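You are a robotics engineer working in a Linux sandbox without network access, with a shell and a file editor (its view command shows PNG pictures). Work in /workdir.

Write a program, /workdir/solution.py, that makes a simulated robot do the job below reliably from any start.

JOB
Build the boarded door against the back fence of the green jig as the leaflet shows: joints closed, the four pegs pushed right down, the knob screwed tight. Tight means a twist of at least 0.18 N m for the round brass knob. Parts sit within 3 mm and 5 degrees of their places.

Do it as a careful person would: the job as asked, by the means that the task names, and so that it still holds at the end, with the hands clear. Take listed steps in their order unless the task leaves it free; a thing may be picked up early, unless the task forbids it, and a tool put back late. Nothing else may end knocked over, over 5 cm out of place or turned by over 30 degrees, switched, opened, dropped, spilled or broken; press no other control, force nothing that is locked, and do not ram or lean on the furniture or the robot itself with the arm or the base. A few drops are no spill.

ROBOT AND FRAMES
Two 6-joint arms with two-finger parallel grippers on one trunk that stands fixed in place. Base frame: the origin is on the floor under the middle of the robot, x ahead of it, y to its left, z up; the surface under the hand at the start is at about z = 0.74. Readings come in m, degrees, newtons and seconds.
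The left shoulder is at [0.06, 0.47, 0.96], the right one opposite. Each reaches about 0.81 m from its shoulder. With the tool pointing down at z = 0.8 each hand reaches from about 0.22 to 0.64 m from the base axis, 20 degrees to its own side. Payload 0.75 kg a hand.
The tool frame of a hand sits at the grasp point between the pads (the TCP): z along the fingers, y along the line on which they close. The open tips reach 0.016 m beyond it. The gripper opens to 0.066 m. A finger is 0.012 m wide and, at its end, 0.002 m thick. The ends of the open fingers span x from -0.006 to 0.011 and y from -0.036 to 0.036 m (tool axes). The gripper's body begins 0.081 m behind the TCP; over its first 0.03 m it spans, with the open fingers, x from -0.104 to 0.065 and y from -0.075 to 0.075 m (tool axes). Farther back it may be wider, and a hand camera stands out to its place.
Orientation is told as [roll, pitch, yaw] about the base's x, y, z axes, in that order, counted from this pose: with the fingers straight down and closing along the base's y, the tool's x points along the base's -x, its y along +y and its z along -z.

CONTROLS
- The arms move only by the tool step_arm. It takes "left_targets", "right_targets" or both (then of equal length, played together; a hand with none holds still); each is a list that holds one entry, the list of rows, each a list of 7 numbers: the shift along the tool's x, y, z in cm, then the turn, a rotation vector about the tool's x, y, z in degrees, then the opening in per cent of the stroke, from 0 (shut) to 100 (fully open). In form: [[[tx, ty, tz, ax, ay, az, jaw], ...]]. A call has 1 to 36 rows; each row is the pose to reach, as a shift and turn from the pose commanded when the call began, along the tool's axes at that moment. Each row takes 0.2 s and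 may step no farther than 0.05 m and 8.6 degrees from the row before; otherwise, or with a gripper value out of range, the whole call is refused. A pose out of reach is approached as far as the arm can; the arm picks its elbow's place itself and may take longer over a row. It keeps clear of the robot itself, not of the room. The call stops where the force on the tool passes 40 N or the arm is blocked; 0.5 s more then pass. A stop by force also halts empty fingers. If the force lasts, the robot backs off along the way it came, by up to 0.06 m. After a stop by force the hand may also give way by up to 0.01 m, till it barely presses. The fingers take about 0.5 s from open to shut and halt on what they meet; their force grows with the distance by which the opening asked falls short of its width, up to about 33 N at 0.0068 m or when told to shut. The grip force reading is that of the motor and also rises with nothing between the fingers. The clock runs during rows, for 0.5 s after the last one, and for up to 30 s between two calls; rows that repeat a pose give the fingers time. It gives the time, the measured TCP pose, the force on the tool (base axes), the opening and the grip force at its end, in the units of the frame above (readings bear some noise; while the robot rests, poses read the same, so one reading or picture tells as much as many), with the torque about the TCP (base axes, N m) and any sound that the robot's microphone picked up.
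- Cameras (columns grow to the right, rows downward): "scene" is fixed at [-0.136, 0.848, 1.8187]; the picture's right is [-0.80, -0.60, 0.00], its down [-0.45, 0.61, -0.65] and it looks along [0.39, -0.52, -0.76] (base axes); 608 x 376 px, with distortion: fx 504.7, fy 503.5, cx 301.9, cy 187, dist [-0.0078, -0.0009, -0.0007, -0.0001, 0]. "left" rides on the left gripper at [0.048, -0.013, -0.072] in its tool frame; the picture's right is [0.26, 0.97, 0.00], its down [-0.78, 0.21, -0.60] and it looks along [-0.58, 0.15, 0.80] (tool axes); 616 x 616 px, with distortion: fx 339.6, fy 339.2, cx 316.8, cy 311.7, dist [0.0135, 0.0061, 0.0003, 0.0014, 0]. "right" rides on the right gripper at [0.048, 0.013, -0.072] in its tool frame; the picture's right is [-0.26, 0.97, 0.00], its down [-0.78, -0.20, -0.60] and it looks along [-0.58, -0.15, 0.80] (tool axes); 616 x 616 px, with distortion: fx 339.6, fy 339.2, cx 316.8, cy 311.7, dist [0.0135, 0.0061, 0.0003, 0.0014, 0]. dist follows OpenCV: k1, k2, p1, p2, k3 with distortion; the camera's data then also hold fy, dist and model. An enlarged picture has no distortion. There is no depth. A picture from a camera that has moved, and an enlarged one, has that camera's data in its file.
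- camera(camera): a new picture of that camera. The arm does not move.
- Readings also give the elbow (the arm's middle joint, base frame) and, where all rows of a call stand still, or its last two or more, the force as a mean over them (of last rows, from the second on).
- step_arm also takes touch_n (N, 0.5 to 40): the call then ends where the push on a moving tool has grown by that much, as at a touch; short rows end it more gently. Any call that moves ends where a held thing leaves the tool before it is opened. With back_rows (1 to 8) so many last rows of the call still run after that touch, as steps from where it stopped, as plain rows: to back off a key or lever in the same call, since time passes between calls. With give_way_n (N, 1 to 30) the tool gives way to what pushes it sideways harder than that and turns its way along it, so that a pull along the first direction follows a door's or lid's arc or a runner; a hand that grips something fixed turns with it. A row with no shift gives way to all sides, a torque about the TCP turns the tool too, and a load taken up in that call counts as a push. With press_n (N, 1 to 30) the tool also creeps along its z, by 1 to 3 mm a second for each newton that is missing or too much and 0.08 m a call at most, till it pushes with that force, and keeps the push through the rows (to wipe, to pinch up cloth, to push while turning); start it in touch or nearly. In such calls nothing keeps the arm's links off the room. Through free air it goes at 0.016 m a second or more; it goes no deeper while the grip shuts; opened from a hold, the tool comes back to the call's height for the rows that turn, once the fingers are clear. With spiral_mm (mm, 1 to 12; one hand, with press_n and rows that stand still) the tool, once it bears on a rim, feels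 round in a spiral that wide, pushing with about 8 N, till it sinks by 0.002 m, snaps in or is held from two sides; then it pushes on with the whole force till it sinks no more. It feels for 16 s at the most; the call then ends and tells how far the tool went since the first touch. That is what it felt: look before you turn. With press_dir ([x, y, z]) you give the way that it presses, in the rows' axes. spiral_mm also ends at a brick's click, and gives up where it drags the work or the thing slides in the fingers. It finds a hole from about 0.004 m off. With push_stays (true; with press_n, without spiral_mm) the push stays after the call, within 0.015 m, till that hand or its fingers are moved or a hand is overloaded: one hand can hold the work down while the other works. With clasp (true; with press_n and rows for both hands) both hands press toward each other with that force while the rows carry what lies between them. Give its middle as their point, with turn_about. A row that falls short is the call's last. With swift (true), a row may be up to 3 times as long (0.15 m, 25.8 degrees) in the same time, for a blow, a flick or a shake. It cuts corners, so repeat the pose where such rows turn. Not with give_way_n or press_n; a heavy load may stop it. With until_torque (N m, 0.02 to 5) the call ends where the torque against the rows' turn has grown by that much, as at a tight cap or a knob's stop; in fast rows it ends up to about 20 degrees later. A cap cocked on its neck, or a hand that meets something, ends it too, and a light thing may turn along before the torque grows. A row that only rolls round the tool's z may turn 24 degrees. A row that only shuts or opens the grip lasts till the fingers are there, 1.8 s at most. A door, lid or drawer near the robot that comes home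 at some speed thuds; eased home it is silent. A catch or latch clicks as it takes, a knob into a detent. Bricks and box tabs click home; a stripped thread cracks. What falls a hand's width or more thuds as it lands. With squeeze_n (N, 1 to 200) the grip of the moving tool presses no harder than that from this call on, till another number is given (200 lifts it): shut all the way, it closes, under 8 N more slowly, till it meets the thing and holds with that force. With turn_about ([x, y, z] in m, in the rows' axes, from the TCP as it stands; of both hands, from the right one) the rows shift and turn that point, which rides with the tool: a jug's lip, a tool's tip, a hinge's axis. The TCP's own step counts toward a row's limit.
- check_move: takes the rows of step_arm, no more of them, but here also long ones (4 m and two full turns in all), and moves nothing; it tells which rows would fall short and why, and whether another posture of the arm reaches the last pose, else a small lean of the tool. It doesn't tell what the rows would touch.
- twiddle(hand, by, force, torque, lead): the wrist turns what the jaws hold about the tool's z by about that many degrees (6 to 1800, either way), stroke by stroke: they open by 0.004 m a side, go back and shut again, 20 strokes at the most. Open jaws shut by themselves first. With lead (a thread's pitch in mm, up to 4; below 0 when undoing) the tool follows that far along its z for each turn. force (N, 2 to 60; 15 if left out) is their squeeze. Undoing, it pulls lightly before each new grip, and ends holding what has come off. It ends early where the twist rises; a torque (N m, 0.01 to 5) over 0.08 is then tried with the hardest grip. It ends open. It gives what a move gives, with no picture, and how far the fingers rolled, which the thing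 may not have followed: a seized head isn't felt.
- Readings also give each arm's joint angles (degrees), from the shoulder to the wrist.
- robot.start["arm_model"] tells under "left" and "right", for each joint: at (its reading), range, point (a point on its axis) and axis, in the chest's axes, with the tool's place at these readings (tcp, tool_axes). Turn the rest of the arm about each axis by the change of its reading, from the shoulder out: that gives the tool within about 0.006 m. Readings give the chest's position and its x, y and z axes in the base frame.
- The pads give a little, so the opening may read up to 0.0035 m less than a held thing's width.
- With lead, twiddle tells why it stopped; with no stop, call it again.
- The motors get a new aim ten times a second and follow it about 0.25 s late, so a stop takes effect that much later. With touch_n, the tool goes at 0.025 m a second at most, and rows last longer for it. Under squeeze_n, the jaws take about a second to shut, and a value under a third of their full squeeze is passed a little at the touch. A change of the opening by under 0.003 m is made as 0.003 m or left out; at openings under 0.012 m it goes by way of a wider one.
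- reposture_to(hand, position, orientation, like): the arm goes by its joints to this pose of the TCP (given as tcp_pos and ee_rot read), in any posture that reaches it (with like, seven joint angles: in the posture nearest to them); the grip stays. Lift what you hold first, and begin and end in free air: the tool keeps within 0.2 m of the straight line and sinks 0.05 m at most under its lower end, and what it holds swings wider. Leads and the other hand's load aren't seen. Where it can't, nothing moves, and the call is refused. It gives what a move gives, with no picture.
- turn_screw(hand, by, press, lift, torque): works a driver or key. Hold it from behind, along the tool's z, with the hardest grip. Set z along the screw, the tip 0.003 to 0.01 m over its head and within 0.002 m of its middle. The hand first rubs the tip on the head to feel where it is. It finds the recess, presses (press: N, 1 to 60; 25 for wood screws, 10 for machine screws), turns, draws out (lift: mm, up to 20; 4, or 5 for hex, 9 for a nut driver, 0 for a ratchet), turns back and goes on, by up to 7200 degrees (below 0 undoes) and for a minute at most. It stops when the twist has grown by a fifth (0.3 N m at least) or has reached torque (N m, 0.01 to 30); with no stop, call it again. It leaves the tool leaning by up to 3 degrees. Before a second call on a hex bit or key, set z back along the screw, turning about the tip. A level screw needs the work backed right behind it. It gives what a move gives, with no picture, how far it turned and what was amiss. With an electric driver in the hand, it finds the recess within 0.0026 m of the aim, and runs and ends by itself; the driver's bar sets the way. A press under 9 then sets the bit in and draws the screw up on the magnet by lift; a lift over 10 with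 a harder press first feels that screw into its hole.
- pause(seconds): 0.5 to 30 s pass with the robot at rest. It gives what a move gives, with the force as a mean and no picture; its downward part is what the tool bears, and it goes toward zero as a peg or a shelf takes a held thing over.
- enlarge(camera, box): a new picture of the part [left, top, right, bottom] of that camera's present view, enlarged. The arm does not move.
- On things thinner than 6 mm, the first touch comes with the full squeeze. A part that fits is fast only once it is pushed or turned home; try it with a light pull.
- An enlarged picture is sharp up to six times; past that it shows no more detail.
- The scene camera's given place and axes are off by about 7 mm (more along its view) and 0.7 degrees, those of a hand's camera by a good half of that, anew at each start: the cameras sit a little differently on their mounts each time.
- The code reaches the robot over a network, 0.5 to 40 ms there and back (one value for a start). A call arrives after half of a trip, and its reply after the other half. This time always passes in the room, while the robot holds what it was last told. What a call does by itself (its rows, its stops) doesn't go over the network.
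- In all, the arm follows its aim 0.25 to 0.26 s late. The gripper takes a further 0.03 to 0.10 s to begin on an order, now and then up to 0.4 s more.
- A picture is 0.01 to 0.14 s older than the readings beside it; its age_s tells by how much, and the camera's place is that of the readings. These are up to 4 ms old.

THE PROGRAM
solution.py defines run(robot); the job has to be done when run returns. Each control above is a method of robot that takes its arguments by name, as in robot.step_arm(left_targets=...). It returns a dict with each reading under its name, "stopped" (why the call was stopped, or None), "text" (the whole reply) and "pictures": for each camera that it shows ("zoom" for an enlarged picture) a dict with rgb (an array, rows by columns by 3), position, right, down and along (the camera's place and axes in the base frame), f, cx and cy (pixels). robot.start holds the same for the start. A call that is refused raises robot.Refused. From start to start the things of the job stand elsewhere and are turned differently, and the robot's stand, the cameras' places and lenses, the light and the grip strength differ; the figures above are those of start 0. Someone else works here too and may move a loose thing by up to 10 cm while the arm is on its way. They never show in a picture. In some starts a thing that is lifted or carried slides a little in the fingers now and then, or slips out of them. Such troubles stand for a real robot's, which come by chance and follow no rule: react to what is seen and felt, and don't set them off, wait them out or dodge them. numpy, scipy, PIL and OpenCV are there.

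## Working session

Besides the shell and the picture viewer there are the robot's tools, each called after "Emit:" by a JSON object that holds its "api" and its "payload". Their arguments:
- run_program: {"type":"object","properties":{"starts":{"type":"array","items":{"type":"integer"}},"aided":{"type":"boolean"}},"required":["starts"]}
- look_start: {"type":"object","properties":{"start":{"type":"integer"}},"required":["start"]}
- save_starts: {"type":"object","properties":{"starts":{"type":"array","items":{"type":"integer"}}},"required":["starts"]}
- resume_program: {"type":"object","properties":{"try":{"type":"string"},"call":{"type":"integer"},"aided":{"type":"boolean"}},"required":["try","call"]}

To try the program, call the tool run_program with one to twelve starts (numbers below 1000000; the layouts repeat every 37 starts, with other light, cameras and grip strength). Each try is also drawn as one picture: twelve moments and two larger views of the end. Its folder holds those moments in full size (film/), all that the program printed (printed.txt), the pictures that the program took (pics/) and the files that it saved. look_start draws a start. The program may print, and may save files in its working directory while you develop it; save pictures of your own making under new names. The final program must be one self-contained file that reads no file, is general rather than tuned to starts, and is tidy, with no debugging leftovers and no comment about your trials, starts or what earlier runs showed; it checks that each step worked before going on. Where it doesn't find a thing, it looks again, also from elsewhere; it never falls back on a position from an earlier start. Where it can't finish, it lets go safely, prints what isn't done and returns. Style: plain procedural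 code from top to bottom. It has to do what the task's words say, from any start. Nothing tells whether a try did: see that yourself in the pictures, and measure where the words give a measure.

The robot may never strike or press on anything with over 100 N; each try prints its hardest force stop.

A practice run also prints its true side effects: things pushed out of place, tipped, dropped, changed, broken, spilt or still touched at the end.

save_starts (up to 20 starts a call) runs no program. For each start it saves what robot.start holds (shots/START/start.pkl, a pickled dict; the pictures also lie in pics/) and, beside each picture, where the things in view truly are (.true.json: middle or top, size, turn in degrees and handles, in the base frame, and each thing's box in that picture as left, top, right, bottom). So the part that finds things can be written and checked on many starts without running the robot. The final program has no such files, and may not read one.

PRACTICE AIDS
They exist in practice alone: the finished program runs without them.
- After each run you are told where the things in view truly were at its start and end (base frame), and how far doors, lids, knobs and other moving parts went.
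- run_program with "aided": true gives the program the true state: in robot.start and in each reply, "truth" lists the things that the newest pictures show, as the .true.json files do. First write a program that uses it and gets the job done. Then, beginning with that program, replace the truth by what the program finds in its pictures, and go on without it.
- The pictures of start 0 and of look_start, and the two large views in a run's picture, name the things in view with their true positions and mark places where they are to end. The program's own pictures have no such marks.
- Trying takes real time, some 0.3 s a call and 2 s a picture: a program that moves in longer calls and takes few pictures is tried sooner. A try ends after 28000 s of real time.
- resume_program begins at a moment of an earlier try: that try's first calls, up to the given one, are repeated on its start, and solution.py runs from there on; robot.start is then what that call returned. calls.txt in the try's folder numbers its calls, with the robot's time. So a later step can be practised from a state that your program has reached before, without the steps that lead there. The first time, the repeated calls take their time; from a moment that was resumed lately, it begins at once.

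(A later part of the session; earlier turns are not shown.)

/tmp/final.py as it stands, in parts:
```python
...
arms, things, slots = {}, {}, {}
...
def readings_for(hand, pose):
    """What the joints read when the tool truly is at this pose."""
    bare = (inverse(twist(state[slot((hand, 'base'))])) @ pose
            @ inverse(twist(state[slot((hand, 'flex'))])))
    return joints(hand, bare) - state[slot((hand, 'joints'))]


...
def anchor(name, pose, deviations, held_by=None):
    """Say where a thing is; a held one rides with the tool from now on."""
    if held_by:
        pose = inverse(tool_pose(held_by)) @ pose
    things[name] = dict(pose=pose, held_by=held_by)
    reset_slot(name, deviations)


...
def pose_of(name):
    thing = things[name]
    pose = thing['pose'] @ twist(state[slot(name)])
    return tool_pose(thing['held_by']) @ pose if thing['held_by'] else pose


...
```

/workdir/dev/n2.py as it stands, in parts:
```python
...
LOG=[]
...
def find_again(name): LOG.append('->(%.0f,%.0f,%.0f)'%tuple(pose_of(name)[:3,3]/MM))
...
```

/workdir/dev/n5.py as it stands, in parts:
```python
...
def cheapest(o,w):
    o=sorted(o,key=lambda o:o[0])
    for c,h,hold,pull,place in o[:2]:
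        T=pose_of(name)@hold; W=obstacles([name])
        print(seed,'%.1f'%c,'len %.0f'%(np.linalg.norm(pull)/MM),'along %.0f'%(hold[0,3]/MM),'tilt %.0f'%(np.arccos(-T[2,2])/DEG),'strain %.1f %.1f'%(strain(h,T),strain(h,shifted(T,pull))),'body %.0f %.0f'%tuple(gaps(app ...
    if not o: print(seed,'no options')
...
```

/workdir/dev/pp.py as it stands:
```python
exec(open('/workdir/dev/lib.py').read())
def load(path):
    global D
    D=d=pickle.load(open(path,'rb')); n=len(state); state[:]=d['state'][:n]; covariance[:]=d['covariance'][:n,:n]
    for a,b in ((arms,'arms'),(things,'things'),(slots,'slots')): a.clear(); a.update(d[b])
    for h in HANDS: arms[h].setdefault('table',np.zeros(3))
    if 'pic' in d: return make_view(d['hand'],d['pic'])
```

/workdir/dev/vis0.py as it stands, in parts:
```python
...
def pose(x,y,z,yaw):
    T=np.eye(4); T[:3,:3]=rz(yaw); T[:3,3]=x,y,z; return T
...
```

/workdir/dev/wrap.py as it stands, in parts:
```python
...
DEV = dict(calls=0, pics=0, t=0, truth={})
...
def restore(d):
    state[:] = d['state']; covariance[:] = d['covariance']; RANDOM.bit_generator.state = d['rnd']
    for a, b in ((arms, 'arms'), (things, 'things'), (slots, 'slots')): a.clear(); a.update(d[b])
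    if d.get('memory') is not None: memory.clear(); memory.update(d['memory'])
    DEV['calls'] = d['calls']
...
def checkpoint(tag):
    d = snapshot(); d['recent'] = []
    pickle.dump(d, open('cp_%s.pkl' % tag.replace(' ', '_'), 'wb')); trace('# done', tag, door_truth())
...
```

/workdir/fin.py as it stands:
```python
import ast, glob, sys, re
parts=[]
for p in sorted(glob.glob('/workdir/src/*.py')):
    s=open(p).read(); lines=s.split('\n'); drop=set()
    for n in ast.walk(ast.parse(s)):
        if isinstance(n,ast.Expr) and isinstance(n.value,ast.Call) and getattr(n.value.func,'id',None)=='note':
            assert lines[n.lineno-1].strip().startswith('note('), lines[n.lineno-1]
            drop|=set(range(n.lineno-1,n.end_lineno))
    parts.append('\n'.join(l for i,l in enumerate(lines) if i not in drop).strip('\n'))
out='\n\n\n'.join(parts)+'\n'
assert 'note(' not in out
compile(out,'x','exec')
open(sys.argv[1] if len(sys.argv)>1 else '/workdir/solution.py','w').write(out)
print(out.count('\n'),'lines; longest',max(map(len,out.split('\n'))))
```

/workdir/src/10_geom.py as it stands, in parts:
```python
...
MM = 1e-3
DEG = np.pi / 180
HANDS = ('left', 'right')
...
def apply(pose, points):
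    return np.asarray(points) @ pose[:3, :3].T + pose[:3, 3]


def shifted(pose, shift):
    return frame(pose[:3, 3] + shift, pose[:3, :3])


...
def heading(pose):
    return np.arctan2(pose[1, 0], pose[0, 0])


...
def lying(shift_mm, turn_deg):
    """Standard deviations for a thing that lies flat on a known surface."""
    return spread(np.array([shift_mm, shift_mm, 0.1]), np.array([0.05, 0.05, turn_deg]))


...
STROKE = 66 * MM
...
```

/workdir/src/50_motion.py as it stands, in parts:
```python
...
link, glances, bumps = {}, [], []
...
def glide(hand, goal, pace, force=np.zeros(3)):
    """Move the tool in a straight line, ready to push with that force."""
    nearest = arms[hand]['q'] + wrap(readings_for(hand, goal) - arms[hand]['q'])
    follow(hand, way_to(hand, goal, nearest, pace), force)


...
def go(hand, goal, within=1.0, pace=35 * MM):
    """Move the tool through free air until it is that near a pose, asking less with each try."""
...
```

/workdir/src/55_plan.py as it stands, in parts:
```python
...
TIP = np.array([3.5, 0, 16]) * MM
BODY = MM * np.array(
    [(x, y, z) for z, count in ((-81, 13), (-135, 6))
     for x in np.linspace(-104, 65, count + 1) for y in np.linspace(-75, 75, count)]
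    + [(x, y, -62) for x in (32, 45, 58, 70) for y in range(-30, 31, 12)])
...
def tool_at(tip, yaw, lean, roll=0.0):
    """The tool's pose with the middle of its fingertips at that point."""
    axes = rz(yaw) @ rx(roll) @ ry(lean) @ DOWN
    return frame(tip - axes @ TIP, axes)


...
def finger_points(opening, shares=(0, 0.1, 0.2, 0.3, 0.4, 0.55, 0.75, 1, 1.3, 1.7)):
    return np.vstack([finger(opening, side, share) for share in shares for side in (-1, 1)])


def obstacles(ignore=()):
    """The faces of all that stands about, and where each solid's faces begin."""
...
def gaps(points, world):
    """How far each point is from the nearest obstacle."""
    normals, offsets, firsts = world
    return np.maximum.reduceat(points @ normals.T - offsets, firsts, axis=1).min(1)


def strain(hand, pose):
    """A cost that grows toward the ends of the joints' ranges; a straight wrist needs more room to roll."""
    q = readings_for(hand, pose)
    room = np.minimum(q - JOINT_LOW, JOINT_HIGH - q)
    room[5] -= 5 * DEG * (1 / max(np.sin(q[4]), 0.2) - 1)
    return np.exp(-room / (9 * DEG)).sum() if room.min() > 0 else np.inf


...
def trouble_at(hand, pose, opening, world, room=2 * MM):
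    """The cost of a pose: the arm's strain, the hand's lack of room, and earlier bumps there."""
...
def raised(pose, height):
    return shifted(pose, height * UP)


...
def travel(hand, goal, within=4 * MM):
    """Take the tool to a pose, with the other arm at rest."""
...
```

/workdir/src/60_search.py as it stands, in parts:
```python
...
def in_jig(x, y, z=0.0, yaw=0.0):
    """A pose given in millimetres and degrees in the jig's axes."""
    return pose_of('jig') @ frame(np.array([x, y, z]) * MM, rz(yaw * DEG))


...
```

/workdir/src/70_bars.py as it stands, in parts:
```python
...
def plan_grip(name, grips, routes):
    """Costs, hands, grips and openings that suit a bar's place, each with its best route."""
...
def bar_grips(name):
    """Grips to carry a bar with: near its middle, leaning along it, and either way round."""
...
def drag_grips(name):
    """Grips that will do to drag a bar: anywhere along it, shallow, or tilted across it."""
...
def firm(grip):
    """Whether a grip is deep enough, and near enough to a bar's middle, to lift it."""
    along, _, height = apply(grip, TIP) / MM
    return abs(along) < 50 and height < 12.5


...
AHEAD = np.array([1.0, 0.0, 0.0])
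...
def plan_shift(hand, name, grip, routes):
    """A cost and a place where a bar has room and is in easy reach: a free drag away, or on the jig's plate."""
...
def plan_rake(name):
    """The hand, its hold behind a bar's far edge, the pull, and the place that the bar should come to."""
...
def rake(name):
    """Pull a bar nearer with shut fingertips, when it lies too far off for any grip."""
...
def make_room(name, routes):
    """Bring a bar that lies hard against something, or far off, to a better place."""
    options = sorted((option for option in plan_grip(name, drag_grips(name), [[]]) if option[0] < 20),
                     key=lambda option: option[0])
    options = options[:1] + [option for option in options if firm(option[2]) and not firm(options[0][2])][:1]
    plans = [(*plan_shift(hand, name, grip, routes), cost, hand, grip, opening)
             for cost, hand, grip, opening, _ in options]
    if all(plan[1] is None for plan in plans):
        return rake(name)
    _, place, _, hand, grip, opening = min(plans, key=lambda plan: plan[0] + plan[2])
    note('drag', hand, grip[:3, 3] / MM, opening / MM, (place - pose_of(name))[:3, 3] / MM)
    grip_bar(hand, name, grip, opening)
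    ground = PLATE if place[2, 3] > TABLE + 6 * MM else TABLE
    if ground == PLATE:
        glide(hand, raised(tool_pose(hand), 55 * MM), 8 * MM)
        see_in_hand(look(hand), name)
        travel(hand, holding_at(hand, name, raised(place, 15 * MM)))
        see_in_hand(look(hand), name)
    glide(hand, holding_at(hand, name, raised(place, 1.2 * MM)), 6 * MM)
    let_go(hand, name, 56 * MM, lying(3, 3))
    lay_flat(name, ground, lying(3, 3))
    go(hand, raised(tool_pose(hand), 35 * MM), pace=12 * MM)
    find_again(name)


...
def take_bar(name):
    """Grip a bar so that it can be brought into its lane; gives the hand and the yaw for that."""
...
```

View /workdir/runs/048_start33/o0135.jpg

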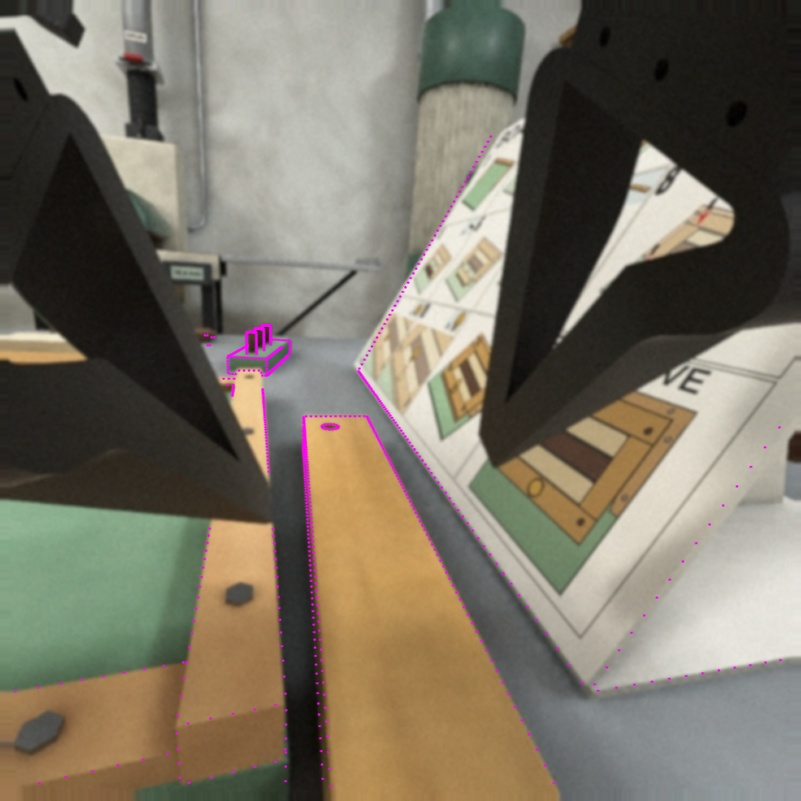

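View /workdir/runs/048_start33/film.png

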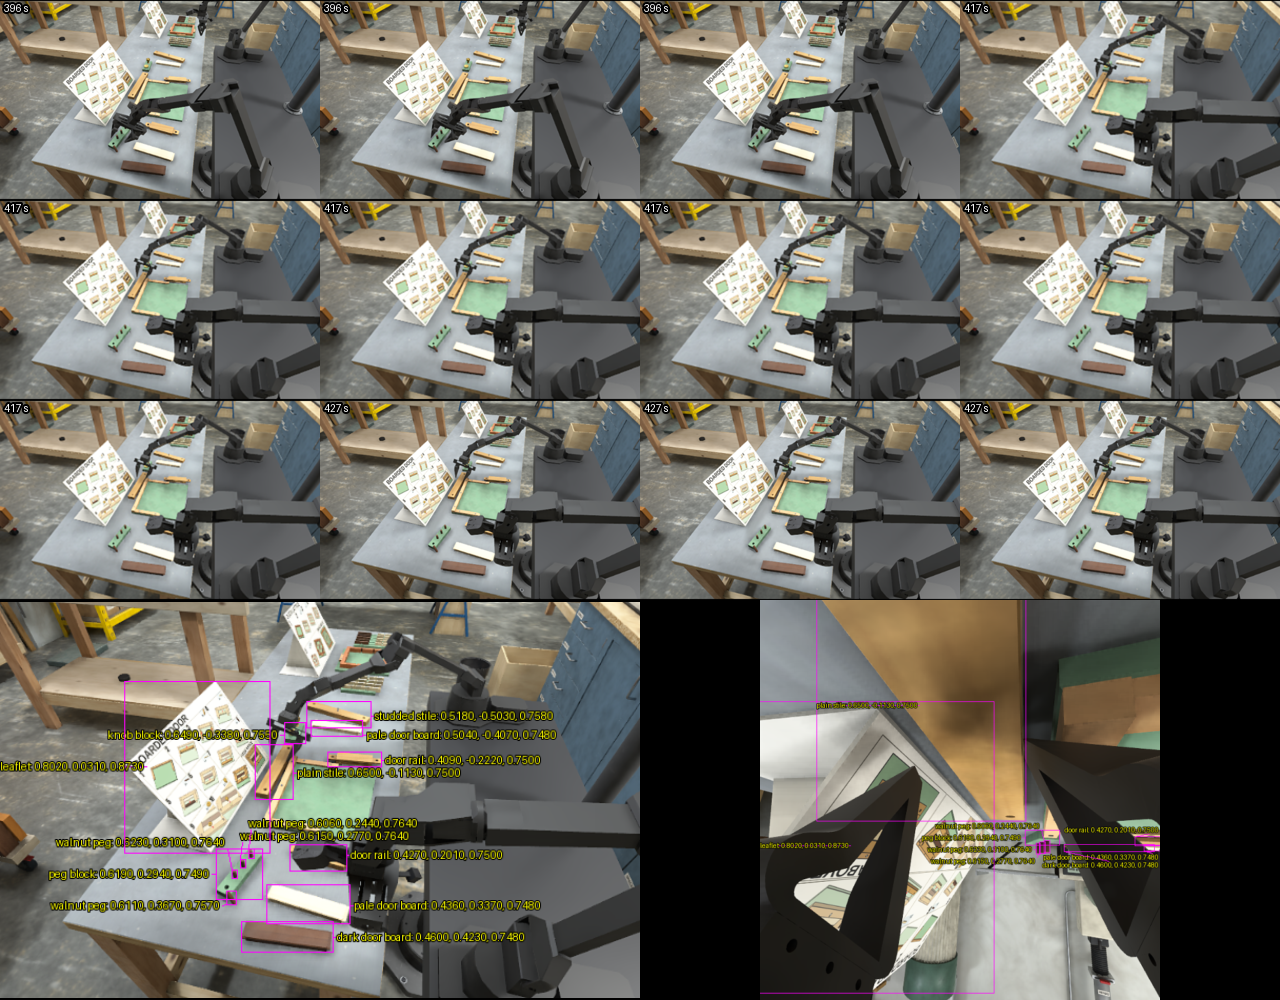

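```bash
cd /workdir; cat dev/n1.py; cat dev/n2.py; cat dev/wrap.py; cat dev/lay.py; cat src/90_job.py
```

```text
exec(open('/workdir/dev/lay.py').read())
load('/workdir/runs/044_start33/cp_survey.pkl')
for n in things: P=pose_of(n); print(n,P[:3,3]/MM,'%.0f'%(heading(P)/DEG))
name='plain stile'; world=obstacles([name]); pose=pose_of(name)
def why(hand,T,op):
    q=readings_for(hand,T)
    return 'strain %.1f fingers %.1f body %.1f q %s'%(strain(hand,T),gaps(apply(T,finger_points(op)),world).min()/MM,gaps(apply(T,BODY),world).min()/MM,(q/DEG).round())
for label,grips in (('bar',bar_grips(name)),('drag',drag_grips(name))):
    o=sorted(plan_grip(name,grips,[[]]),key=lambda o:o[0])
    print(label,len(o))
    for c,h,g,op,r in o[:6]: print('%.1f'%c,h,apply(g,TIP)/MM,g[:3,2],op/MM,why(h,pose@g,op))
cv2.imwrite('/tmp/s.png',plan_view('33',S=1))
# random placements of one bar; planning only
exec(open('/workdir/dev/lay.py').read())
LOG=[]
def grip_bar(hand,name,grip,opening): LOG.append('%s(%.0f,%.0f,%.0f)'%(hand[0],*(apply(grip,TIP)[[0,2]]/MM),np.arcsin(grip[1,2])/DEG))
def reach_for(hand,name,grip,opening): LOG.append('RAKE%s(%.0f,%.0f)'%(hand[0],grip[0,3]/MM,np.arccos(-grip[2,2])/DEG))
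def holding_at(hand,name,place): anchor(name,place,lying(1,1)); return frame()
def nothing(*a,**k): pass
travel=see_in_hand=look=glide=let_go=go=set_jaws=nothing
def find_again(name): LOG.append('->(%.0f,%.0f,%.0f)'%tuple(pose_of(name)[:3,3]/MM))
def place_case(seed):
    R=np.random.default_rng(seed); s=int(R.integers(20)); set_layout(s); name=list(BARS)[R.integers(7)]
    world=obstacles([name]); pts=SHAPES[name]['points']*[1,1,0]+8*MM*UP
    pts=np.r_[pts,pts*[1,.5,1],pts*[1,0,1]]
    for _ in range(5000):
        P=frame([R.uniform(.3 if seed%3==0 else .58,.78),R.uniform(-.56,.62),TABLE],rz(R.uniform(0,2*np.pi)))
        w=apply(P,pts)
        if min(np.linalg.norm((P[:3,3]-SHOULDER[h])[:2]) for h in HANDS)<.715 and gaps(w,world).min()>7.9*MM and w[:,1].min()>pose_of('jig')[1,3]-.6 and w[:,0].min()>.24 and (seed%3<2 or abs(P[1,3]-pose_of('jig')[1,3])<.24): break
    else: return None
    anchor(name,P,lying(1,1))
    for b in built_before(name): build(b)
    return s,name,P
if __name__=='__main__':
  for seed in eval(sys.argv[1]):
    c=place_case(seed)
    if not c: continue
    s,name,P=c; LOG.clear(); t=time.time()
    try: take_bar(name); res='ok'
    except Trouble as e: res='FAIL '+str(e)
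    if res!='ok' or len(LOG)>1: print(seed,s,name,(P[:2,3]/MM).round(),'%.0f'%(heading(P)/DEG),res,' '.join(LOG),'%.0fs'%(time.time()-t),flush=True)
    else: print(seed,'.',flush=True)

# ======================= development wrapper =======================
import pickle, time, os
np.set_printoptions(precision=1, suppress=True, linewidth=200)
DEV = dict(calls=0, pics=0, t=0, truth={})
def ab(n): return ''.join(w[0] for w in n.split())
def note(*a): trace('#', *a)
def trace(*a):
    with open('trace.txt', 'a') as f: print('c%d t%.0f' % (DEV['calls'], DEV['t']), *[('%.1f' % x if isinstance(x, float) else x) for x in a], file=f)
_call = call
def call(control, **k):
    r = _call(control, **k); DEV['calls'] += 1; DEV['t'] = r.get('t', DEV['t'])
    if control == 'camera':
        DEV['pic'] = r['pictures'][k['camera']]
        for t in r.get('truth') or []: DEV['truth'][len(DEV['truth'])] = t
        DEV['seen'] = r.get('truth')
    if r.get('stopped'): trace('STOP', r['stopped'])
    for l in r['text'].split('\n'):
        if 'sound' in l.lower() or 'heard' in l.lower(): trace(l)
    DEV['reply'] = r
    if DEV['calls'] > DEV.get('limit', 1400): raise RuntimeError('too many calls')
    return r
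def snapshot():
    return dict(state=state.copy(), covariance=covariance.copy(), arms=arms, things=things, slots=slots, rnd=RANDOM.bit_generator.state, calls=DEV['calls'], memory=globals().get('memory'))
def restore(d):
    state[:] = d['state']; covariance[:] = d['covariance']; RANDOM.bit_generator.state = d['rnd']
    for a, b in ((arms, 'arms'), (things, 'things'), (slots, 'slots')): a.clear(); a.update(d[b])
    if d.get('memory') is not None: memory.clear(); memory.update(d['memory'])
    DEV['calls'] = d['calls']
def door_truth():
    T = {}
    for t in DEV.get('seen') or []:
        c = apply(inverse(pose_of('jig')), t['centre']) / MM
        if ('stile' in t['name'] or 'rail' in t['name']) and abs(c[1]) < 130: T[ab(t['name']) + '+-'[int(c[1] < -50)]] = round(c[0], 1)
    return ' '.join('%s%.0f' % i for i in T.items())
def checkpoint(tag):
    d = snapshot(); d['recent'] = []
    pickle.dump(d, open('cp_%s.pkl' % tag.replace(' ', '_'), 'wb')); trace('# done', tag, door_truth())
def overlay(view, scale=1.3):
    im = cv2.resize(view['rgb'].clip(0, 255).astype(np.uint8), None, fx=scale, fy=scale, interpolation=cv2.INTER_CUBIC)
    sc = scene_in(view, things)
    for s, C in sc:
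        for u, v in (visible_edges(view, s, C, sc)[1] + .5) * scale - .5: cv2.circle(im, (int(u * 16), int(v * 16)), 10, (255, 0, 255), -1, cv2.LINE_AA, 4)
    return np.ascontiguousarray(im[::-1, ::-1, ::-1])
_look = look
def look(hand):
    v = _look(hand); DEV['pics'] += 1; v['n'] = DEV['calls']
    d = snapshot(); d['arms'] = {h: {k: x for k, x in a.items() if k != 'window'} for h, a in arms.items()}
    d['covariance'] = d['covariance'].astype(np.float64)
    pickle.dump(dict(d, hand=hand, pic=DEV['pic'], seen=DEV['seen']), open('look%04d.pkl' % v['n'], 'wb'))
    return v
_measure = measure
def measure(view, names):
    f = _measure(view, names); trace('  v%d' % view.get('n', 0), ' '.join('%s:%.2f' % (ab(n), x) for n, x in zip(names, f['found'])), '/%.0f' % f['surprise']); return f
_track = track
def track(view, *a, **k):
    r = _track(view, *a, **k); cv2.imwrite('o%04d.jpg' % view.get('n', 0), overlay(view))
    if DEV.get('seen') and view.get('n') == DEV['calls']:
        out = []
        for n in r:
            if n == 'jig': continue
            c = apply(pose_of(n), SHAPES[n]['size'][2] / 2 * UP); t = min(DEV['seen'], key=lambda t: np.linalg.norm(c[:2] - t['centre'][:2]))
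            if np.linalg.norm(c[:2] - t['centre'][:2]) < .015: out.append('%s(%.1f,%.1f)' % (ab(n), *((c - t['centre'])[:2] / MM)))
        if out: trace('    err', *out)
    return r
_track_best = track_best
def track_best(view, name, *a, **k):
    r = _track_best(view, name, *a, **k); cv2.imwrite('o%04d.jpg' % view.get('n', 0), overlay(view)); return r
_glide = glide
def glide(h, T, *a, **k):
    _glide(h, T, *a, **k)
    trace('glide', h, T[:3, 3] / MM, 'miss', (tool_pose(h)[:3, 3] - T[:3, 3]) / MM, np.linalg.norm(untwist(inverse(T) @ tool_pose(h))[3:]) / DEG, 'F', arms[h]['force'], 'o', arms[h]['opening'] / MM)
def truth_poses(truth):
    out={}; pegs=list(PEGS); jy = pose_of('jig')[1, 3]
    for t in truth:
        c=np.array(t['centre']); y=t['yaw']*DEG; n=t['name']; p=np.r_[c[:2],t['foot_top_z'][0]]
        if n=='plain stile': out[n]=frame(p,rz(y+np.pi))
        elif n=='studded stile': out[n]=frame(p,rz(y))
        elif n=='door rail': out['left rail' if c[1]>jy else 'right rail']=frame(p,rz(y-np.pi/2))
        elif n=='dark door board': out['dark board']=frame(p,rz(y))
        elif n=='pale door board': out['first pale board' if c[1]>jy else 'last pale board']=frame(p,rz(y))
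        elif n in('peg block','knob block'): out[n]=frame(p,rz(y))
        elif n=='walnut peg' and t['tilt']==0: out[pegs.pop(0)]=frame(p)
        elif n=='brass knob rose' and 'rose' in SHAPES: out['rose']=frame(p)
        elif n=='round brass knob' and 'knob' in SHAPES: out['knob']=frame(p)
    return out
def seen_truth(): return list({(t['name'], tuple(t['centre'])): t for t in DEV['truth'].values()}.values())
def report(names):
    note(' '.join('%s(%.1f,%.1f,%.1f)' % (ab(n), *jig_place(n)[:2], wrap(heading(pose_of(n)) - heading(pose_of('jig'))) / DEG) for n in names))
def resume(robot, path):
    link['robot'] = robot; d = pickle.load(open('/workdir/runs/' + path, 'rb')); restore(d); glances[:] = d['recent']
_send = send
def send(h, aims):
    try: _send(h, aims)
    finally:
        with open('sends.pkl', 'ab') as f:
            a = arms[h]; pickle.dump(dict(n=DEV['calls'], hand=h, aim=aims[-1], q=a['q'], F=a['force'], M=a['moment'], ways=a.get('ways'), learnt=a['learnt'].copy()), f)
def resume_look(robot, run, n):
    link['robot'] = robot; w = pickle.load(open('/workdir/runs/%s/cp_survey.pkl' % run, 'rb'))['arms']
    restore(pickle.load(open('/workdir/runs/%s/look%04d.pkl' % (run, n), 'rb')))
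    for h in HANDS: arms[h]['window'] = w[h]['window']
    DEV['limit'] = DEV['calls'] + 450
exec(open('/workdir/dev/pp.py').read())
def note(*a): pass
LAY=pickle.load(open('/workdir/dev/layouts.pkl','rb'))
JIG={0:(595,75),7:(595,75),4:(545,75),6:(545,-75),8:(545,25),15:(595,25),10:(645,25),16:(645,25),11:(495,75),3:(545,125),5:(545,125)}
JIG.update({s:(595,-25) for s in (1,9,12,14,17,18)}); JIG.update({s:(545,-25) for s in (2,13,19)})
def set_layout(s):
    v=load('/workdir/runs/028_start2/look0013.pkl') if False else load(sorted(glob.glob('/workdir/runs/028_start2/look*.pkl'))[20])
    state[:]=0; things.clear(); jx,jy=JIG[s]; anchor('jig',frame([jx*MM,jy*MM,PLATE]),lying(1,1)); pegs=list(PEGS)
    for h in HANDS: arms[h]['q']=joints(h,rest_pose(h)); arms[h]['opening']=STROKE
    for t in LAY[s]:
        c=np.array(t['centre']); y=t['yaw']*DEG; n=t['name']; p=np.r_[c[:2],t['foot_top_z'][0]]; L=c[1]>jy*MM
        m={'plain stile':(n,180),'studded stile':(n,0),'door rail':('left rail' if L else 'right rail',-90),'dark door board':('dark board',0),'pale door board':('first pale board' if L else 'last pale board',0),'peg block':(n,0),'knob block':(n,0),'brass knob rose':('rose',0),'round brass knob':('knob',0)}.get(n)
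        if m: anchor(m[0],frame(p,rz(y+m[1]*DEG)),lying(1,1))
        elif n=='walnut peg': anchor(pegs.pop(0),frame(p),lying(1,0))
        elif n=='leaflet': R=rz(y+np.pi/2); anchor(n,frame(np.r_[c[:2],TABLE]-R@[.0965,0,0],R),lying(1,1))
def build(name):
    b=BARS[name]; anchor(name,in_jig(b['x'],b['y'],0,b['yaws'][0]),lying(1,1))
def plan_view(title='',extra=(),S=.62):
    W,H=int(1300*S),int(800*S); im=np.full((H,W,3),235,np.uint8)
    px=lambda p:np.c_[(650-p[:,1]*1e3)*S,(950-p[:,0]*1e3)*S]
    col=dict(green=(90,160,90),fence=(120,190,230),wood=(70,150,220),dark=(40,60,110),pale=(255,255,255),warm=(200,200,150),steel=(90,90,90),brass=(0,200,230))
    for c,k in known_solids():
        h=cv2.convexHull((16*px(k)).astype(np.int32)); cv2.fillConvexPoly(im,h,col[c],cv2.LINE_AA,4); cv2.polylines(im,[h],True,(0,0,0),1,cv2.LINE_AA,4)
    for h in HANDS: cv2.circle(im,tuple(int(x) for x in px(SHOULDER[h][None])[0]),int(595*S),(0,0,255),1)
    for pts,c in extra:
        for u,v in px(pts): cv2.circle(im,(int(u),int(v)),1,c,-1)
    cv2.putText(im,title,(5,25),0,.8,(0,0,0),2); return im
def grid(ims,cols):
    ims=ims+[np.zeros_like(ims[0])]*(-len(ims)%cols); cv2.imwrite('/tmp/s.png',np.vstack([np.hstack(ims[i:i+cols]) for i in range(0,len(ims),cols)]))
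# ------------------------------------------------------------------- the job

def put_down(hand, name):
    """Set a thing down that is still in the fingers after a step has failed."""
    place = things[name]['taken_from']
    if name in BARS and pose_of(name)[2, 3] > PLATE + 5 * MM:
        travel(hand, holding_at(hand, name, raised(place, 20 * MM)))
        glide(hand, holding_at(hand, name, place), 5 * MM)
    elif name not in BARS and not near_seat(name):
        set_down(hand, name, place if fallen(place) else in_jig(-234, 70 * SIDE[hand]))


def free_hands():
    """Put down what the hands hold and bring both to rest."""
    for hand in sorted(HANDS, key=lambda hand: -off_by(hand, rest_pose(hand))):
        call('pause', seconds=1)
        for name in held_by(hand):
            width = width_in(hand, name)
            try:
                if arms[hand]['opening'] > width - 5 * MM:
                    put_down(hand, name)
            except FAILURES as trouble:
                print('While putting down the %s, %s.' % (name, trouble))
            if held_by(hand):
                let_go(hand, name, width + 8 * MM, lying(5, 5))
        if arms[hand]['jaw'] == 0:
            set_jaws(hand, arms[hand]['opening'] + 6 * MM)
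        glide(hand, raised(tool_pose(hand), 40 * MM), 10 * MM)
        cruise(hand, rest_pose(hand))
        wake(hand)


def locate(name):
    """See where a thing has got to after a failure; a round one may have stayed on its seat."""
    if name not in BARS:
        loosen_door(lying(4, 1))
        near = name in things and np.linalg.norm(pose_of(name)[:3, 3] - seat_of(name)) < 35 * MM
        if near and see_on_seat(name) < np.inf:
            return
    find_again(name)


def persist(step, name):
    """Do a step with a thing; after a failure, find the thing again and start the step anew."""
    bumps.clear()
    failures = 0
    while failures < 7:
        try:
            if failures:
                free_hands()
            if failures or name not in things:
                locate(name)
            return step(name)
        except FAILURES as trouble:
            print('The %s takes another try: %s.' % (name, trouble))
            failures += 1 if name in things else 3
    raise Trouble('the %s could not be fitted' % name)


def close_door():
    """Press the finished door against the back fence, and measure that it is there."""
    for _ in range(3):
        for side in (1, -1):
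            close_joints(side)
        loosen_door(lying(4, 1))
        inspect('studded stile')
        if shortfalls('studded stile').max() < 2:
            return
    raise Trouble('the door does not lie against the back fence')


STEPS = ([(fit_bar, name) for name in BARS] + [(fit_peg, name) for name in PEGS]
         + [(fit_rose, 'rose'), (fit_knob, 'knob')])


def run(robot):
    link['robot'], to_do = robot, list(STEPS)
    for hand in HANDS:
        start_arm(hand, robot.start)
    try:
        for hand in HANDS:
            wake(hand)
        survey()
        while to_do:
            persist(*to_do[0])
            del to_do[0]
        close_door()
        print('The door is built.')
    except FAILURES as trouble:
        print('Stopped, because %s.  Not fitted: %s.' % (trouble, ', '.join(name for _, name in to_do) or 'nothing'))
    try:
        free_hands()
    except FAILURES as trouble:
        print('The hands are not at rest: %s.' % trouble)
```

```bash
cd /workdir; export OMP_NUM_THREADS=1; cat > dev/n6.py <<'E'
exec(open('/workdir/dev/lay.py').read())
load('/workdir/runs/048_start33/look0135.pkl')
name='plain stile'; world=obstacles([name]); pose=pose_of(name)
print(pose[:3,3]/MM, heading(pose)/DEG, pose_of('jig')[:3,3]/MM)
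def why(hand,T,op):
    q=readings_for(hand,T)
    return 'strain %.1f fingers %.1f body %.1f q %s'%(strain(hand,T),gaps(apply(T,finger_points(op)),world).min()/MM,gaps(apply(T,BODY),world).min()/MM,(q/DEG).round())
o=sorted(plan_grip(name,drag_grips(name),[[]]),key=lambda o:o[0])
for oo in (o,[x for x in o if firm(x[2])]):
  for c,h,g,op,r in oo[:8]: print('%.1f'%c,h,apply(g,TIP)/MM,g[:3,2],op/MM,why(h,pose@g,op))
  print()
routes=[[in_jig(x,0,0,90) for x in (-172,-86)]]
for c,h,g,op,r in o[:1]+[x for x in o if firm(x[2])][:1]:
    cc,p=plan_shift(h,name,g,routes); print(c,cc,None if p is None else p[:3,3]/MM)
E
timeout 300 python3 dev/n6.py; grep -n "def finger" -A14 src/*.py | head -60
```

```text
[ 645.23 -114.13  740.05] 85.70834615724907 [592.81 -25.52 751.64]
2.5 right [-81.     0.    12.21] [ 0.41 -0.19 -0.89] 58.0 strain 0.6 fingers 4.0 body 22.8 q [ 21.  60.  53.  19.  49. 102.]
2.5 right [-118.      0.     11.36] [ 0.21 -0.2  -0.96] 58.0 strain 0.5 fingers 4.1 body 29.6 q [ 22.  59.  53.   4.  52. 112.]
2.5 right [-81.     0.    12.21] [ 0.41 -0.19 -0.89] 58.0 strain 0.6 fingers 4.0 body 23.0 q [ 22.  61.  51.  19.  49. -77.]
2.5 right [-118.      0.     11.36] [ 0.21 -0.2  -0.96] 58.0 strain 0.5 fingers 4.1 body 37.5 q [ 22.  59.  51.   3.  53. -67.]
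2.6 right [-81.     0.    11.36] [ 0.21 -0.2  -0.96] 58.0 strain 0.9 fingers 4.1 body 36.5 q [ 25.  64.  43.   2.  57. 117.]
2.6 right [-118.      0.     12.21] [ 0.41 -0.19 -0.89] 58.0 strain 0.4 fingers 4.0 body 23.0 q [ 18.  57.  59.  21.  47. -83.]
2.7 right [-81.     0.    11.36] [ 0.21 -0.2  -0.96] 58.0 strain 1.1 fingers 4.1 body 40.1 q [ 26.  65.  41.   2.  58. -62.]
2.9 right [-118.      0.      9.06] [ 0.21 -0.2  -0.96] 53.0 strain 0.5 fingers 2.3 body 27.3 q [ 22.  59.  53.   4.  52. 112.]

10.8 right [-44.     0.    10.77] [ 0.59 -0.17 -0.79] 53.0 strain 0.9 fingers -3.9 body 22.8 q [ 21.  64.  49.  36.  48. -89.]
11.2 right [-44.     0.    12.21] [ 0.41 -0.19 -0.89] 49.0 strain 1.1 fingers -3.6 body 23.8 q [ 24.  65.  43.  17.  52. 108.]
11.2 right [-44.     0.     9.91] [ 0.41 -0.19 -0.89] 53.0 strain 1.2 fingers -5.0 body 34.2 q [ 25.  66.  41.  16.  53. -71.]
11.2 right [-30.     0.    10.77] [ 0.59 -0.17 -0.79] 53.0 strain 1.1 fingers -4.6 body 28.0 q [ 22.  66.  45.  34.  48. -86.]
11.4 right [-44.     0.    12.11] [ 0.41 -0.27 -0.87] 53.0 strain 0.7 fingers -5.4 body 34.6 q [ 26.  62.  50.  16.  44. -73.]
11.5 right [-44.     0.     9.91] [ 0.41 -0.19 -0.89] 53.0 strain 1.1 fingers -6.0 body 22.7 q [ 24.  65.  43.  17.  52. 108.]
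11.5 right [-44.     0.    12.21] [ 0.41 -0.19 -0.89] 53.0 strain 1.2 fingers -5.0 body 35.5 q [ 25.  66.  41.  16.  53. -71.]
11.5 right [-30.     0.    12.11] [ 0.41 -0.27 -0.87] 53.0 strain 0.9 fingers -5.3 body 32.7 q [ 27.  64.  46.  14.  45. -71.]

2.4527224734046262 32.36527040820507 [ 655.21 -144.73  740.05]
10.754828595447306 5.019894533874308 [423.83 -90.89 751.72]
src/20_shapes.py:144:def finger(opening, side, share):
src/20_shapes.py-145-    """The section of a finger at that share of the way from tip to root."""
src/20_shapes.py-146-    corners = FINGER_TIP + share * (FINGER_ROOT - FINGER_TIP)
src/20_shapes.py-147-    return (corners + [0, 0.49 * opening, 0]) * [1, side, 1]
src/20_shapes.py-148-
src/20_shapes.py-149-
src/20_shapes.py-150-PEGS = ('peg 1', 'peg 2', 'peg 3', 'peg 4')
src/20_shapes.py-151-PEG = drawing('dark', (10, 10, 36), [prism(circle(0, 0, 4.6, 8), 4, 35)], [],
src/20_shapes.py-152-              [lathe([(3.3, 0), (5, 4.6), (5, 35.2), (4.2, 36)])])
src/20_shapes.py-153-ROSE = drawing('brass', (32, 32, 5), [prism(circle(0, 0, 15.7), 0, 5)], loop(circle(0, 0, 3.3), 5),
src/20_shapes.py-154-               [lathe([(16, 0), (16, 5)])], pitch=1.5)
src/20_shapes.py-155-KNOB = drawing('brass', (28, 28, 30),
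src/20_shapes.py-156-               [prism(circle(0, 0, 7.7), 0, 17), prism(circle(0, 0, 13.7), 17, 26.7)], [],
src/20_shapes.py-157-               [lathe([(8, 0), (8, 17)]), lathe([(14, 17), (14, 26.7), (12, 28.3), (8, 29.2), (3, 30.2)])])
src/20_shapes.py-158-SHAPES = {
--
src/55_plan.py:27:def finger_points(opening, shares=(0, 0.1, 0.2, 0.3, 0.4, 0.55, 0.75, 1, 1.3, 1.7)):
src/55_plan.py-28-    return np.vstack([finger(opening, side, share) for share in shares for side in (-1, 1)])
src/55_plan.py-29-
src/55_plan.py-30-
src/55_plan.py-31-def obstacles(ignore=()):
src/55_plan.py-32-    """The faces of all that stands about, and where each solid's faces begin."""
src/55_plan.py-33-    solids = [(TABLE_TOP, frame()), (PLATFORM, frame())]
src/55_plan.py-34-    if 'jig' in things and 'leaflet' not in things:
src/55_plan.py-35-        solids.append((LEAFLET_ROOM, pose_of('jig')))
src/55_plan.py-36-    solids += [(solid, pose_of(name)) for name in things for solid in SHAPES[name]['solids']
src/55_plan.py-37-               if name not in ignore and not things[name]['held_by']]
src/55_plan.py-38-    normals = [solid['normals'] @ pose[:3, :3].T for solid, pose in solids]
src/55_plan.py-39-    offsets = [solid['offsets'] + n @ pose[:3, 3] for (solid, pose), n in zip(solids, normals)]
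src/55_plan.py-40-    return np.vstack(normals), np.concatenate(offsets), np.cumsum([0] + [*map(len, offsets)])[:-1]
src/55_plan.py-41-
```

```bash
cd /workdir; export OMP_NUM_THREADS=1; python3 - <<'E'
p='src/70_bars.py'; s=open(p).read()
old=s[s.index("    options = sorted((option for option in plan_grip(name, drag_grips(name), [[]]) if option[0] < 20),"):s.index("    plans = [(*plan_shift")]
new='''    options = sorted(plan_grip(name, drag_grips(name), [[]]), key=lambda option: option[0])
    lifts = [option for option in options[1:] if option[0] < 6 and firm(option[2]) and not firm(options[0][2])]
    options = [option for option in options[:1] if option[0] < 20] + lifts[:1]
'''
s=s.replace(old,new); open(p,'w').write(s)
E
cat > dev/n7.py <<'E'
__name__='x'
exec(open('/workdir/dev/n2.py').read())
load('/workdir/runs/044_start33/cp_survey.pkl')
t=time.time()
try: take_bar('plain stile'); print('ok')
except Trouble as e: print(e)
print(LOG,time.time()-t)
E
timeout 400 python3 dev/n7.py; ./mk z4
```

```text
ok
['r(-81,12,-11)', '->(655,-145,740)', 'r(-44,12,-11)', '->(416,-94,752)', 'r(-15,8,-0)'] 11.052705526351929
```

Emit:
{"api": "resume_program", "payload": {"try": "044_start33", "call": 129, "aided": true}}

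```text
start 33: the program ran to its end; ended at 639 s after 126 calls; force stops 0; side effects: none; picture: runs/049_start33/film.png
truly, at the start (base frame, m): plain stile middle [0.647, -0.113, 0.75], turned -94.0 degrees; studded stile middle [0.518, -0.503, 0.758], turned 164.0 degrees; door rail middle [0.427, 0.201, 0.75], turned -96.0 degrees; door rail middle [0.409, -0.222, 0.75], turned 94.0 degrees; pale door board middle [0.436, 0.337, 0.748], turned -6.0 degrees; dark door board middle [0.46, 0.423, 0.748], turned 5.0 degrees; pale door board middle [0.504, -0.407, 0.748], turned -3.0 degrees; walnut peg middle [0.611, 0.367, 0.757], turned 32.0 degrees; walnut peg middle [0.623, 0.31, 0.764], turned -104.0 degrees; walnut peg middle [0.615, 0.277, 0.764], turned -104.0 degrees; walnut peg middle [0.606, 0.244, 0.764], turned -104.0 degrees; brass knob rose middle [0.648, -0.309, 0.768], turned -88.0 degrees; round brass knob middle [0.65, -0.368, 0.781], turned -88.0 degrees; knob block middle [0.649, -0.338, 0.755], turned -88.0 degrees
truly, at the end (base frame, m): plain stile middle [0.575, -0.024, 0.762], turned -90.0 degrees; studded stile middle [0.691, -0.546, 0.758], turned 95.0 degrees; door rail middle [0.427, 0.201, 0.75], turned -96.0 degrees; door rail middle [0.409, -0.222, 0.75], turned 94.0 degrees; pale door board middle [0.436, 0.337, 0.748], turned -6.0 degrees; dark door board middle [0.46, 0.423, 0.748], turned 5.0 degrees; pale door board middle [0.504, -0.407, 0.748], turned -3.0 degrees; walnut peg middle [0.611, 0.367, 0.757], turned 32.0 degrees; walnut peg middle [0.623, 0.31, 0.764], turned -104.0 degrees; walnut peg middle [0.615, 0.277, 0.764], turned -104.0 degrees; walnut peg middle [0.606, 0.244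, 0.764], turned -104.0 degrees; brass knob rose middle [0.648, -0.309, 0.768], turned -88.0 degrees; round brass knob middle [0.65, -0.368, 0.781], turned -88.0 degrees; knob block middle [0.649, -0.338, 0.755], turned -88.0 degrees; short lattice strip middle [0.465, -0.714, 0.758], turned 0.0 degrees; short lattice strip middle [0.465, -0.748, 0.758], turned 0.0 degrees
plain stile in [-19.6   0.7  -0. ] 234
placed ([0.691, -0.546, 0.758], 95.0, 0)
inf inf
no way to push out
```

```bash
cd /workdir; ls runs/049_start33/*.pkl | tail -4; tail -5 runs/049_start33/calls.txt; tail -12 runs/049_start33/trace.txt; grep -n "# drag\|# grip" runs/049_start33/trace.txt
cat > dev/n8.py <<'E'
exec(open('/workdir/dev/lay.py').read())
load(sorted(glob.glob('/workdir/runs/049_start33/look*.pkl'))[-1])
name='studded stile'; P=pose_of(name); W=obstacles([name]); hand='right'
print(P[:3,3]/MM)
for lean in (-54,-48,-44,-36,36,44,48,54):
  for yaw in (-10,170,80,-100):
    a = tool_at(P[:3, 3] + [-0.03, 0, 0.010], yaw * DEG, lean * DEG); b = shifted(a, [0.06, 0, 0])
    c=trouble_at(hand, a, STROKE, W), trouble_at(hand, b, STROKE, W)
    if c[0]<50: print(lean,yaw,c)
h,hold,pull,place=plan_rake(name); print(h,hold[:3,3]/MM,np.arccos(-hold[2,2])/DEG,pull/MM,place[:3,3]/MM,heading(place)/DEG)
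E
OMP_NUM_THREADS=1 timeout 200 python3 dev/n8.py
```

```text
runs/049_start33/look0239.pkl
runs/049_start33/look0245.pkl
runs/049_start33/look0255.pkl
runs/049_start33/sends.pkl
251 634.2 s step_arm
252 636.1 s step_arm
253 638.3 s step_arm
254 639.4 s step_arm
255 639.5 s camera
c239 t613   v239 lpb:0.89 /1
c239 t613     err lpb(-1.8,-1.5)
c239 t613   v239 ss:0.92 /1
c240 t616 glide right [ 475.7 -500.9  785.6] miss [-0.2 -0.  -0.2] 0.4 F [-1.3 -1.   2.3] o 58.1
c241 t617 glide right [ 476.8 -496.9  766.1] miss [0.3 0.3 0.2] 0.3 F [-4.   0.5  2.6] o 58.1
c244 t622 glide right [ 477.  -496.6  811.2] miss [-0.3  0.6 -2.9] 0.5 F [ 0.4 -0.6 -5.7] o 40.6
c245 t622   v245 ss:0.95 /6
c248 t630 glide right [ 683.2 -509.9  781.2] miss [-0.1  1.  -2. ] 0.4 F [1.2 0.1 0.5] o 40.6
c249 t631 glide right [ 683.2 -509.9  767.4] miss [-0.4  0.8  1.4] 0.4 F [-9.   0.4  7. ] o 40.6
c251 t634 glide right [ 681.9 -509.4  799.5] miss [ 0.1  0.2 -0.1] 0.2 F [ 0.1  0.  -3.1] o 56.6
c252 t636 glide right [ 682.1 -509.2  825.6] miss [-0.6  0.1 -0.8] 0.1 F [ 0.9  0.  -4. ] o 56.6
c255 t639   v255 ss:0.97 /1
1:c129 t0 # grip plain stile 99.0
2:c129 t0 # drag right [-90.7   2.7  25.1] 58.0 [  5.9 -30.2   0. ]
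41:c157 t460 # grip plain stile 99.0
42:c157 t460 # drag right [-53.7   2.7  25.1] 58.0 [-240.5   55.5   11.7]
69:c184 t512 # grip plain stile 1.4
[ 690. -550.  740.]
-36 -10 (np.float64(1.063399603518915), np.float64(0.6143665487770896))
right [-27.13 -25.87  32.54] 29.080374898178807 [-79.7   -6.97   0.  ] [ 619.87 -556.14  740.  ] 72.08646184854862
```

```bash
cd /workdir; cat > dev/z5.py <<'E'

def truth_of(name):
    c = pose_of(name)[:2, 3]; t = min(DEV['seen'], key=lambda t: np.linalg.norm(c - t['centre'][:2])); return t['centre'], t['yaw'], t['tilt']
def run(robot):
    link['robot'] = robot; w = pickle.load(open('/workdir/runs/044_start33/cp_survey.pkl', 'rb'))['arms']
    restore(pickle.load(open('/workdir/runs/049_start33/look0255.pkl', 'rb')))
    for h in HANDS: arms[h]['window'] = w[h]['window']
    DEV['limit'] = DEV['calls'] + 200
    try:
        name = 'studded stile'; hand = 'right'; find_again(name)
        P = pose_of(name); a = tool_at(P[:3, 3] + [-0.033, 0, 0.010], -10 * DEG, -36 * DEG); b = shifted(a, [0.072, 0, 0]); W = obstacles([name])
        print(trouble_at(hand, a, STROKE, W), trouble_at(hand, b, STROKE, W)); cheapest([(trouble_at(hand, a, STROKE, W) + trouble_at(hand, b, STROKE, W), 0)], 'push out')
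        travel(hand, raised(a, 40 * MM)); go(hand, a, 2 * MM, 8 * MM); glide(hand, b, 4 * MM, AHEAD); glide(hand, shifted(b, [-0.02, 0, 0.03]), 6 * MM)
        anchor(name, shifted(P, [0.06, 0, 0]), lying(5, 5)); find_again(name); print('pushed', truth_of(name), DEV['calls']); checkpoint('far')
        for k in range(5):
            routes = [[in_jig(x, 0, 0, -90) for x in (-226, -199)]]
            if any(o[0] < 6 for o in plan_grip(name, bar_grips(name), routes)): print('can take it'); break
            (make_room(name, routes) if k else rake(name)); print('moved', truth_of(name), DEV['calls'])
    except Trouble as t: print(t)
E
./mk z5
```

```text
(no output)
```

Emit:
{"api": "resume_program", "payload": {"try": "049_start33", "call": 255, "aided": true}}

```text
start 33: the program ran to its end; ended at 642 s after 2 calls; force stops 0; side effects: none; picture: runs/050_start33/film.png
truly, at the start (base frame, m): plain stile middle [0.647, -0.113, 0.75], turned -94.0 degrees; studded stile middle [0.518, -0.503, 0.758], turned 164.0 degrees; door rail middle [0.427, 0.201, 0.75], turned -96.0 degrees; door rail middle [0.409, -0.222, 0.75], turned 94.0 degrees; pale door board middle [0.436, 0.337, 0.748], turned -6.0 degrees; dark door board middle [0.46, 0.423, 0.748], turned 5.0 degrees; pale door board middle [0.504, -0.407, 0.748], turned -3.0 degrees; walnut peg middle [0.611, 0.367, 0.757], turned 32.0 degrees; walnut peg middle [0.623, 0.31, 0.764], turned -104.0 degrees; walnut peg middle [0.615, 0.277, 0.764], turned -104.0 degrees; walnut peg middle [0.606, 0.244, 0.764], turned -104.0 degrees; brass knob rose middle [0.648, -0.309, 0.768], turned -88.0 degrees; round brass knob middle [0.65, -0.368, 0.781], turned -88.0 degrees;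 knob block middle [0.649, -0.338, 0.755], turned -88.0 degrees
truly, at the end (base frame, m): plain stile middle [0.575, -0.024, 0.762], turned -90.0 degrees; studded stile middle [0.691, -0.546, 0.758], turned 95.0 degrees; door rail middle [0.427, 0.201, 0.75], turned -96.0 degrees; door rail middle [0.409, -0.222, 0.75], turned 94.0 degrees; pale door board middle [0.436, 0.337, 0.748], turned -6.0 degrees; dark door board middle [0.46, 0.423, 0.748], turned 5.0 degrees; pale door board middle [0.504, -0.407, 0.748], turned -3.0 degrees; walnut peg middle [0.611, 0.367, 0.757], turned 32.0 degrees; walnut peg middle [0.623, 0.31, 0.764], turned -104.0 degrees; walnut peg middle [0.615, 0.277, 0.764], turned -104.0 degrees; walnut peg middle [0.606, 0.244, 0.764], turned -104.0 degrees; brass knob rose middle [0.648, -0.309, 0.768], turned -88.0 degrees; round brass knob middle [0.65, -0.368, 0.781], turned -88.0 degrees; knob block middle [0.649, -0.338, 0.755], turned -88.0 degrees; short lattice strip middle [0.465, -0.714, 0.758], turned 0.0 degrees; short lattice strip middle [0.465, -0.748, 0.758], turned 0.0 degrees
inf 0.6383759109763952
no way to push out
```

```bash
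cd /workdir; python3 - <<'E'
p='dev/z5.py'; s=open(p).read()
a=s.index("        P = pose_of(name); a ="); b=s.index("        travel(hand, raised(a")
s=s[:a]+'''        P = pose_of(name); W = obstacles([name]); O = []
        for lean in range(-40, -10, 3):
            for yaw in range(-30, 20, 5):
                a = tool_at(P[:3, 3] + [-0.033, 0, 0.010], yaw * DEG, lean * DEG); b = shifted(a, [0.072, 0, 0])
                O.append((trouble_at(hand, a, STROKE, W) + trouble_at(hand, b, STROKE, W) + abs(yaw - 5) / 10, a, b))
        a, b = cheapest(O, 'push out')
'''+s[b:]
open(p,'w').write(s)
E
./mk z5
```

```text
(no output)
```

Emit:
{"api": "resume_program", "payload": {"try": "049_start33", "call": 255, "aided": true}}

```text
start 33: the program ran to its end; ended at 754 s after 51 calls; force stops 0; side effects: none; picture: runs/051_start33/film.png
truly, at the start (base frame, m): plain stile middle [0.647, -0.113, 0.75], turned -94.0 degrees; studded stile middle [0.518, -0.503, 0.758], turned 164.0 degrees; door rail middle [0.427, 0.201, 0.75], turned -96.0 degrees; door rail middle [0.409, -0.222, 0.75], turned 94.0 degrees; pale door board middle [0.436, 0.337, 0.748], turned -6.0 degrees; dark door board middle [0.46, 0.423, 0.748], turned 5.0 degrees; pale door board middle [0.504, -0.407, 0.748], turned -3.0 degrees; walnut peg middle [0.611, 0.367, 0.757], turned 32.0 degrees; walnut peg middle [0.623, 0.31, 0.764], turned -104.0 degrees; walnut peg middle [0.615, 0.277, 0.764], turned -104.0 degrees; walnut peg middle [0.606, 0.244, 0.764], turned -104.0 degrees; brass knob rose middle [0.648, -0.309, 0.768], turned -88.0 degrees; round brass knob middle [0.65, -0.368, 0.781], turned -88.0 degrees; knob block middle [0.649, -0.338, 0.755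], turned -88.0 degrees
truly, at the end (base frame, m): plain stile middle [0.575, -0.024, 0.762], turned -90.0 degrees; studded stile middle [0.679, -0.549, 0.758], turned 130.0 degrees; door rail middle [0.427, 0.201, 0.75], turned -96.0 degrees; door rail middle [0.409, -0.222, 0.75], turned 94.0 degrees; pale door board middle [0.436, 0.337, 0.748], turned -6.0 degrees; dark door board middle [0.46, 0.423, 0.748], turned 5.0 degrees; pale door board middle [0.504, -0.407, 0.748], turned -3.0 degrees; walnut peg middle [0.611, 0.367, 0.757], turned 32.0 degrees; walnut peg middle [0.623, 0.31, 0.764], turned -104.0 degrees; walnut peg middle [0.615, 0.277, 0.764], turned -104.0 degrees; walnut peg middle [0.606, 0.244, 0.764], turned -104.0 degrees; brass knob rose middle [0.648, -0.309, 0.768], turned -88.0 degrees; round brass knob middle [0.65, -0.368, 0.781], turned -88.0 degrees; short lattice strip middle [0.465, -0.714, 0.758], turned 0.0 degrees; short lattice strip middle [0.465, -0.748, 0.758], turned 0.0 degrees; strip rack middle [0.465, -0.765, 0.747], turned -90.0 degrees
pushed ([0.756, -0.541, 0.758], 95.0, 0) 269
moved ([0.707, -0.552, 0.758], 111.0, 0) 288
moved ([0.679, -0.549, 0.758], 130.0, 0) 306
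can take it
```

```bash
cd /workdir; cp -r src src_bak10; python3 fin.py; python3 dev/lint.py solution.py; wc solution.py; grep -n "note(\|DEV\|pickle\|open(" solution.py; sed -n 1,40p solution.py
```

```text
2507 lines; longest 118
unused top: ['run']
  2507  15035 113017 solution.py
"""Builds the boarded door in the green jig.

Everything is seen with the two hand cameras.  Edge models of the things are
fitted to the pictures, and one Kalman filter holds the poses of the things
together with the errors of the arms.  Lengths are in metres and angles in
radians, except in the drawings of the parts, which are in millimetres.
"""
import cv2
import numpy as np
from scipy.spatial.transform import Rotation

MM = 1e-3
DEG = np.pi / 180
HANDS = ('left', 'right')
SIDE = {'left': 1, 'right': -1}
TABLE = 0.740
PLATE = TABLE + 12 * MM
UP = np.array([0.0, 0.0, 1.0])
RANDOM = np.random.default_rng(0)


class Trouble(Exception):
    """A step that could not be done."""


# What makes a step fail: trouble with the work, or a reckoning that has no answer.
FAILURES = (Trouble, ArithmeticError, LookupError, ValueError, cv2.error)


# ---------------------------------------------------------------- geometry

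def rx(a):
    c, s = np.cos(a), np.sin(a)
    return np.array([[1, 0, 0], [0, c, -s], [0, s, c]])


def ry(a):
    c, s = np.cos(a), np.sin(a)
    return np.array([[c, 0, s], [0, 1, 0], [-s, 0, c]])
```

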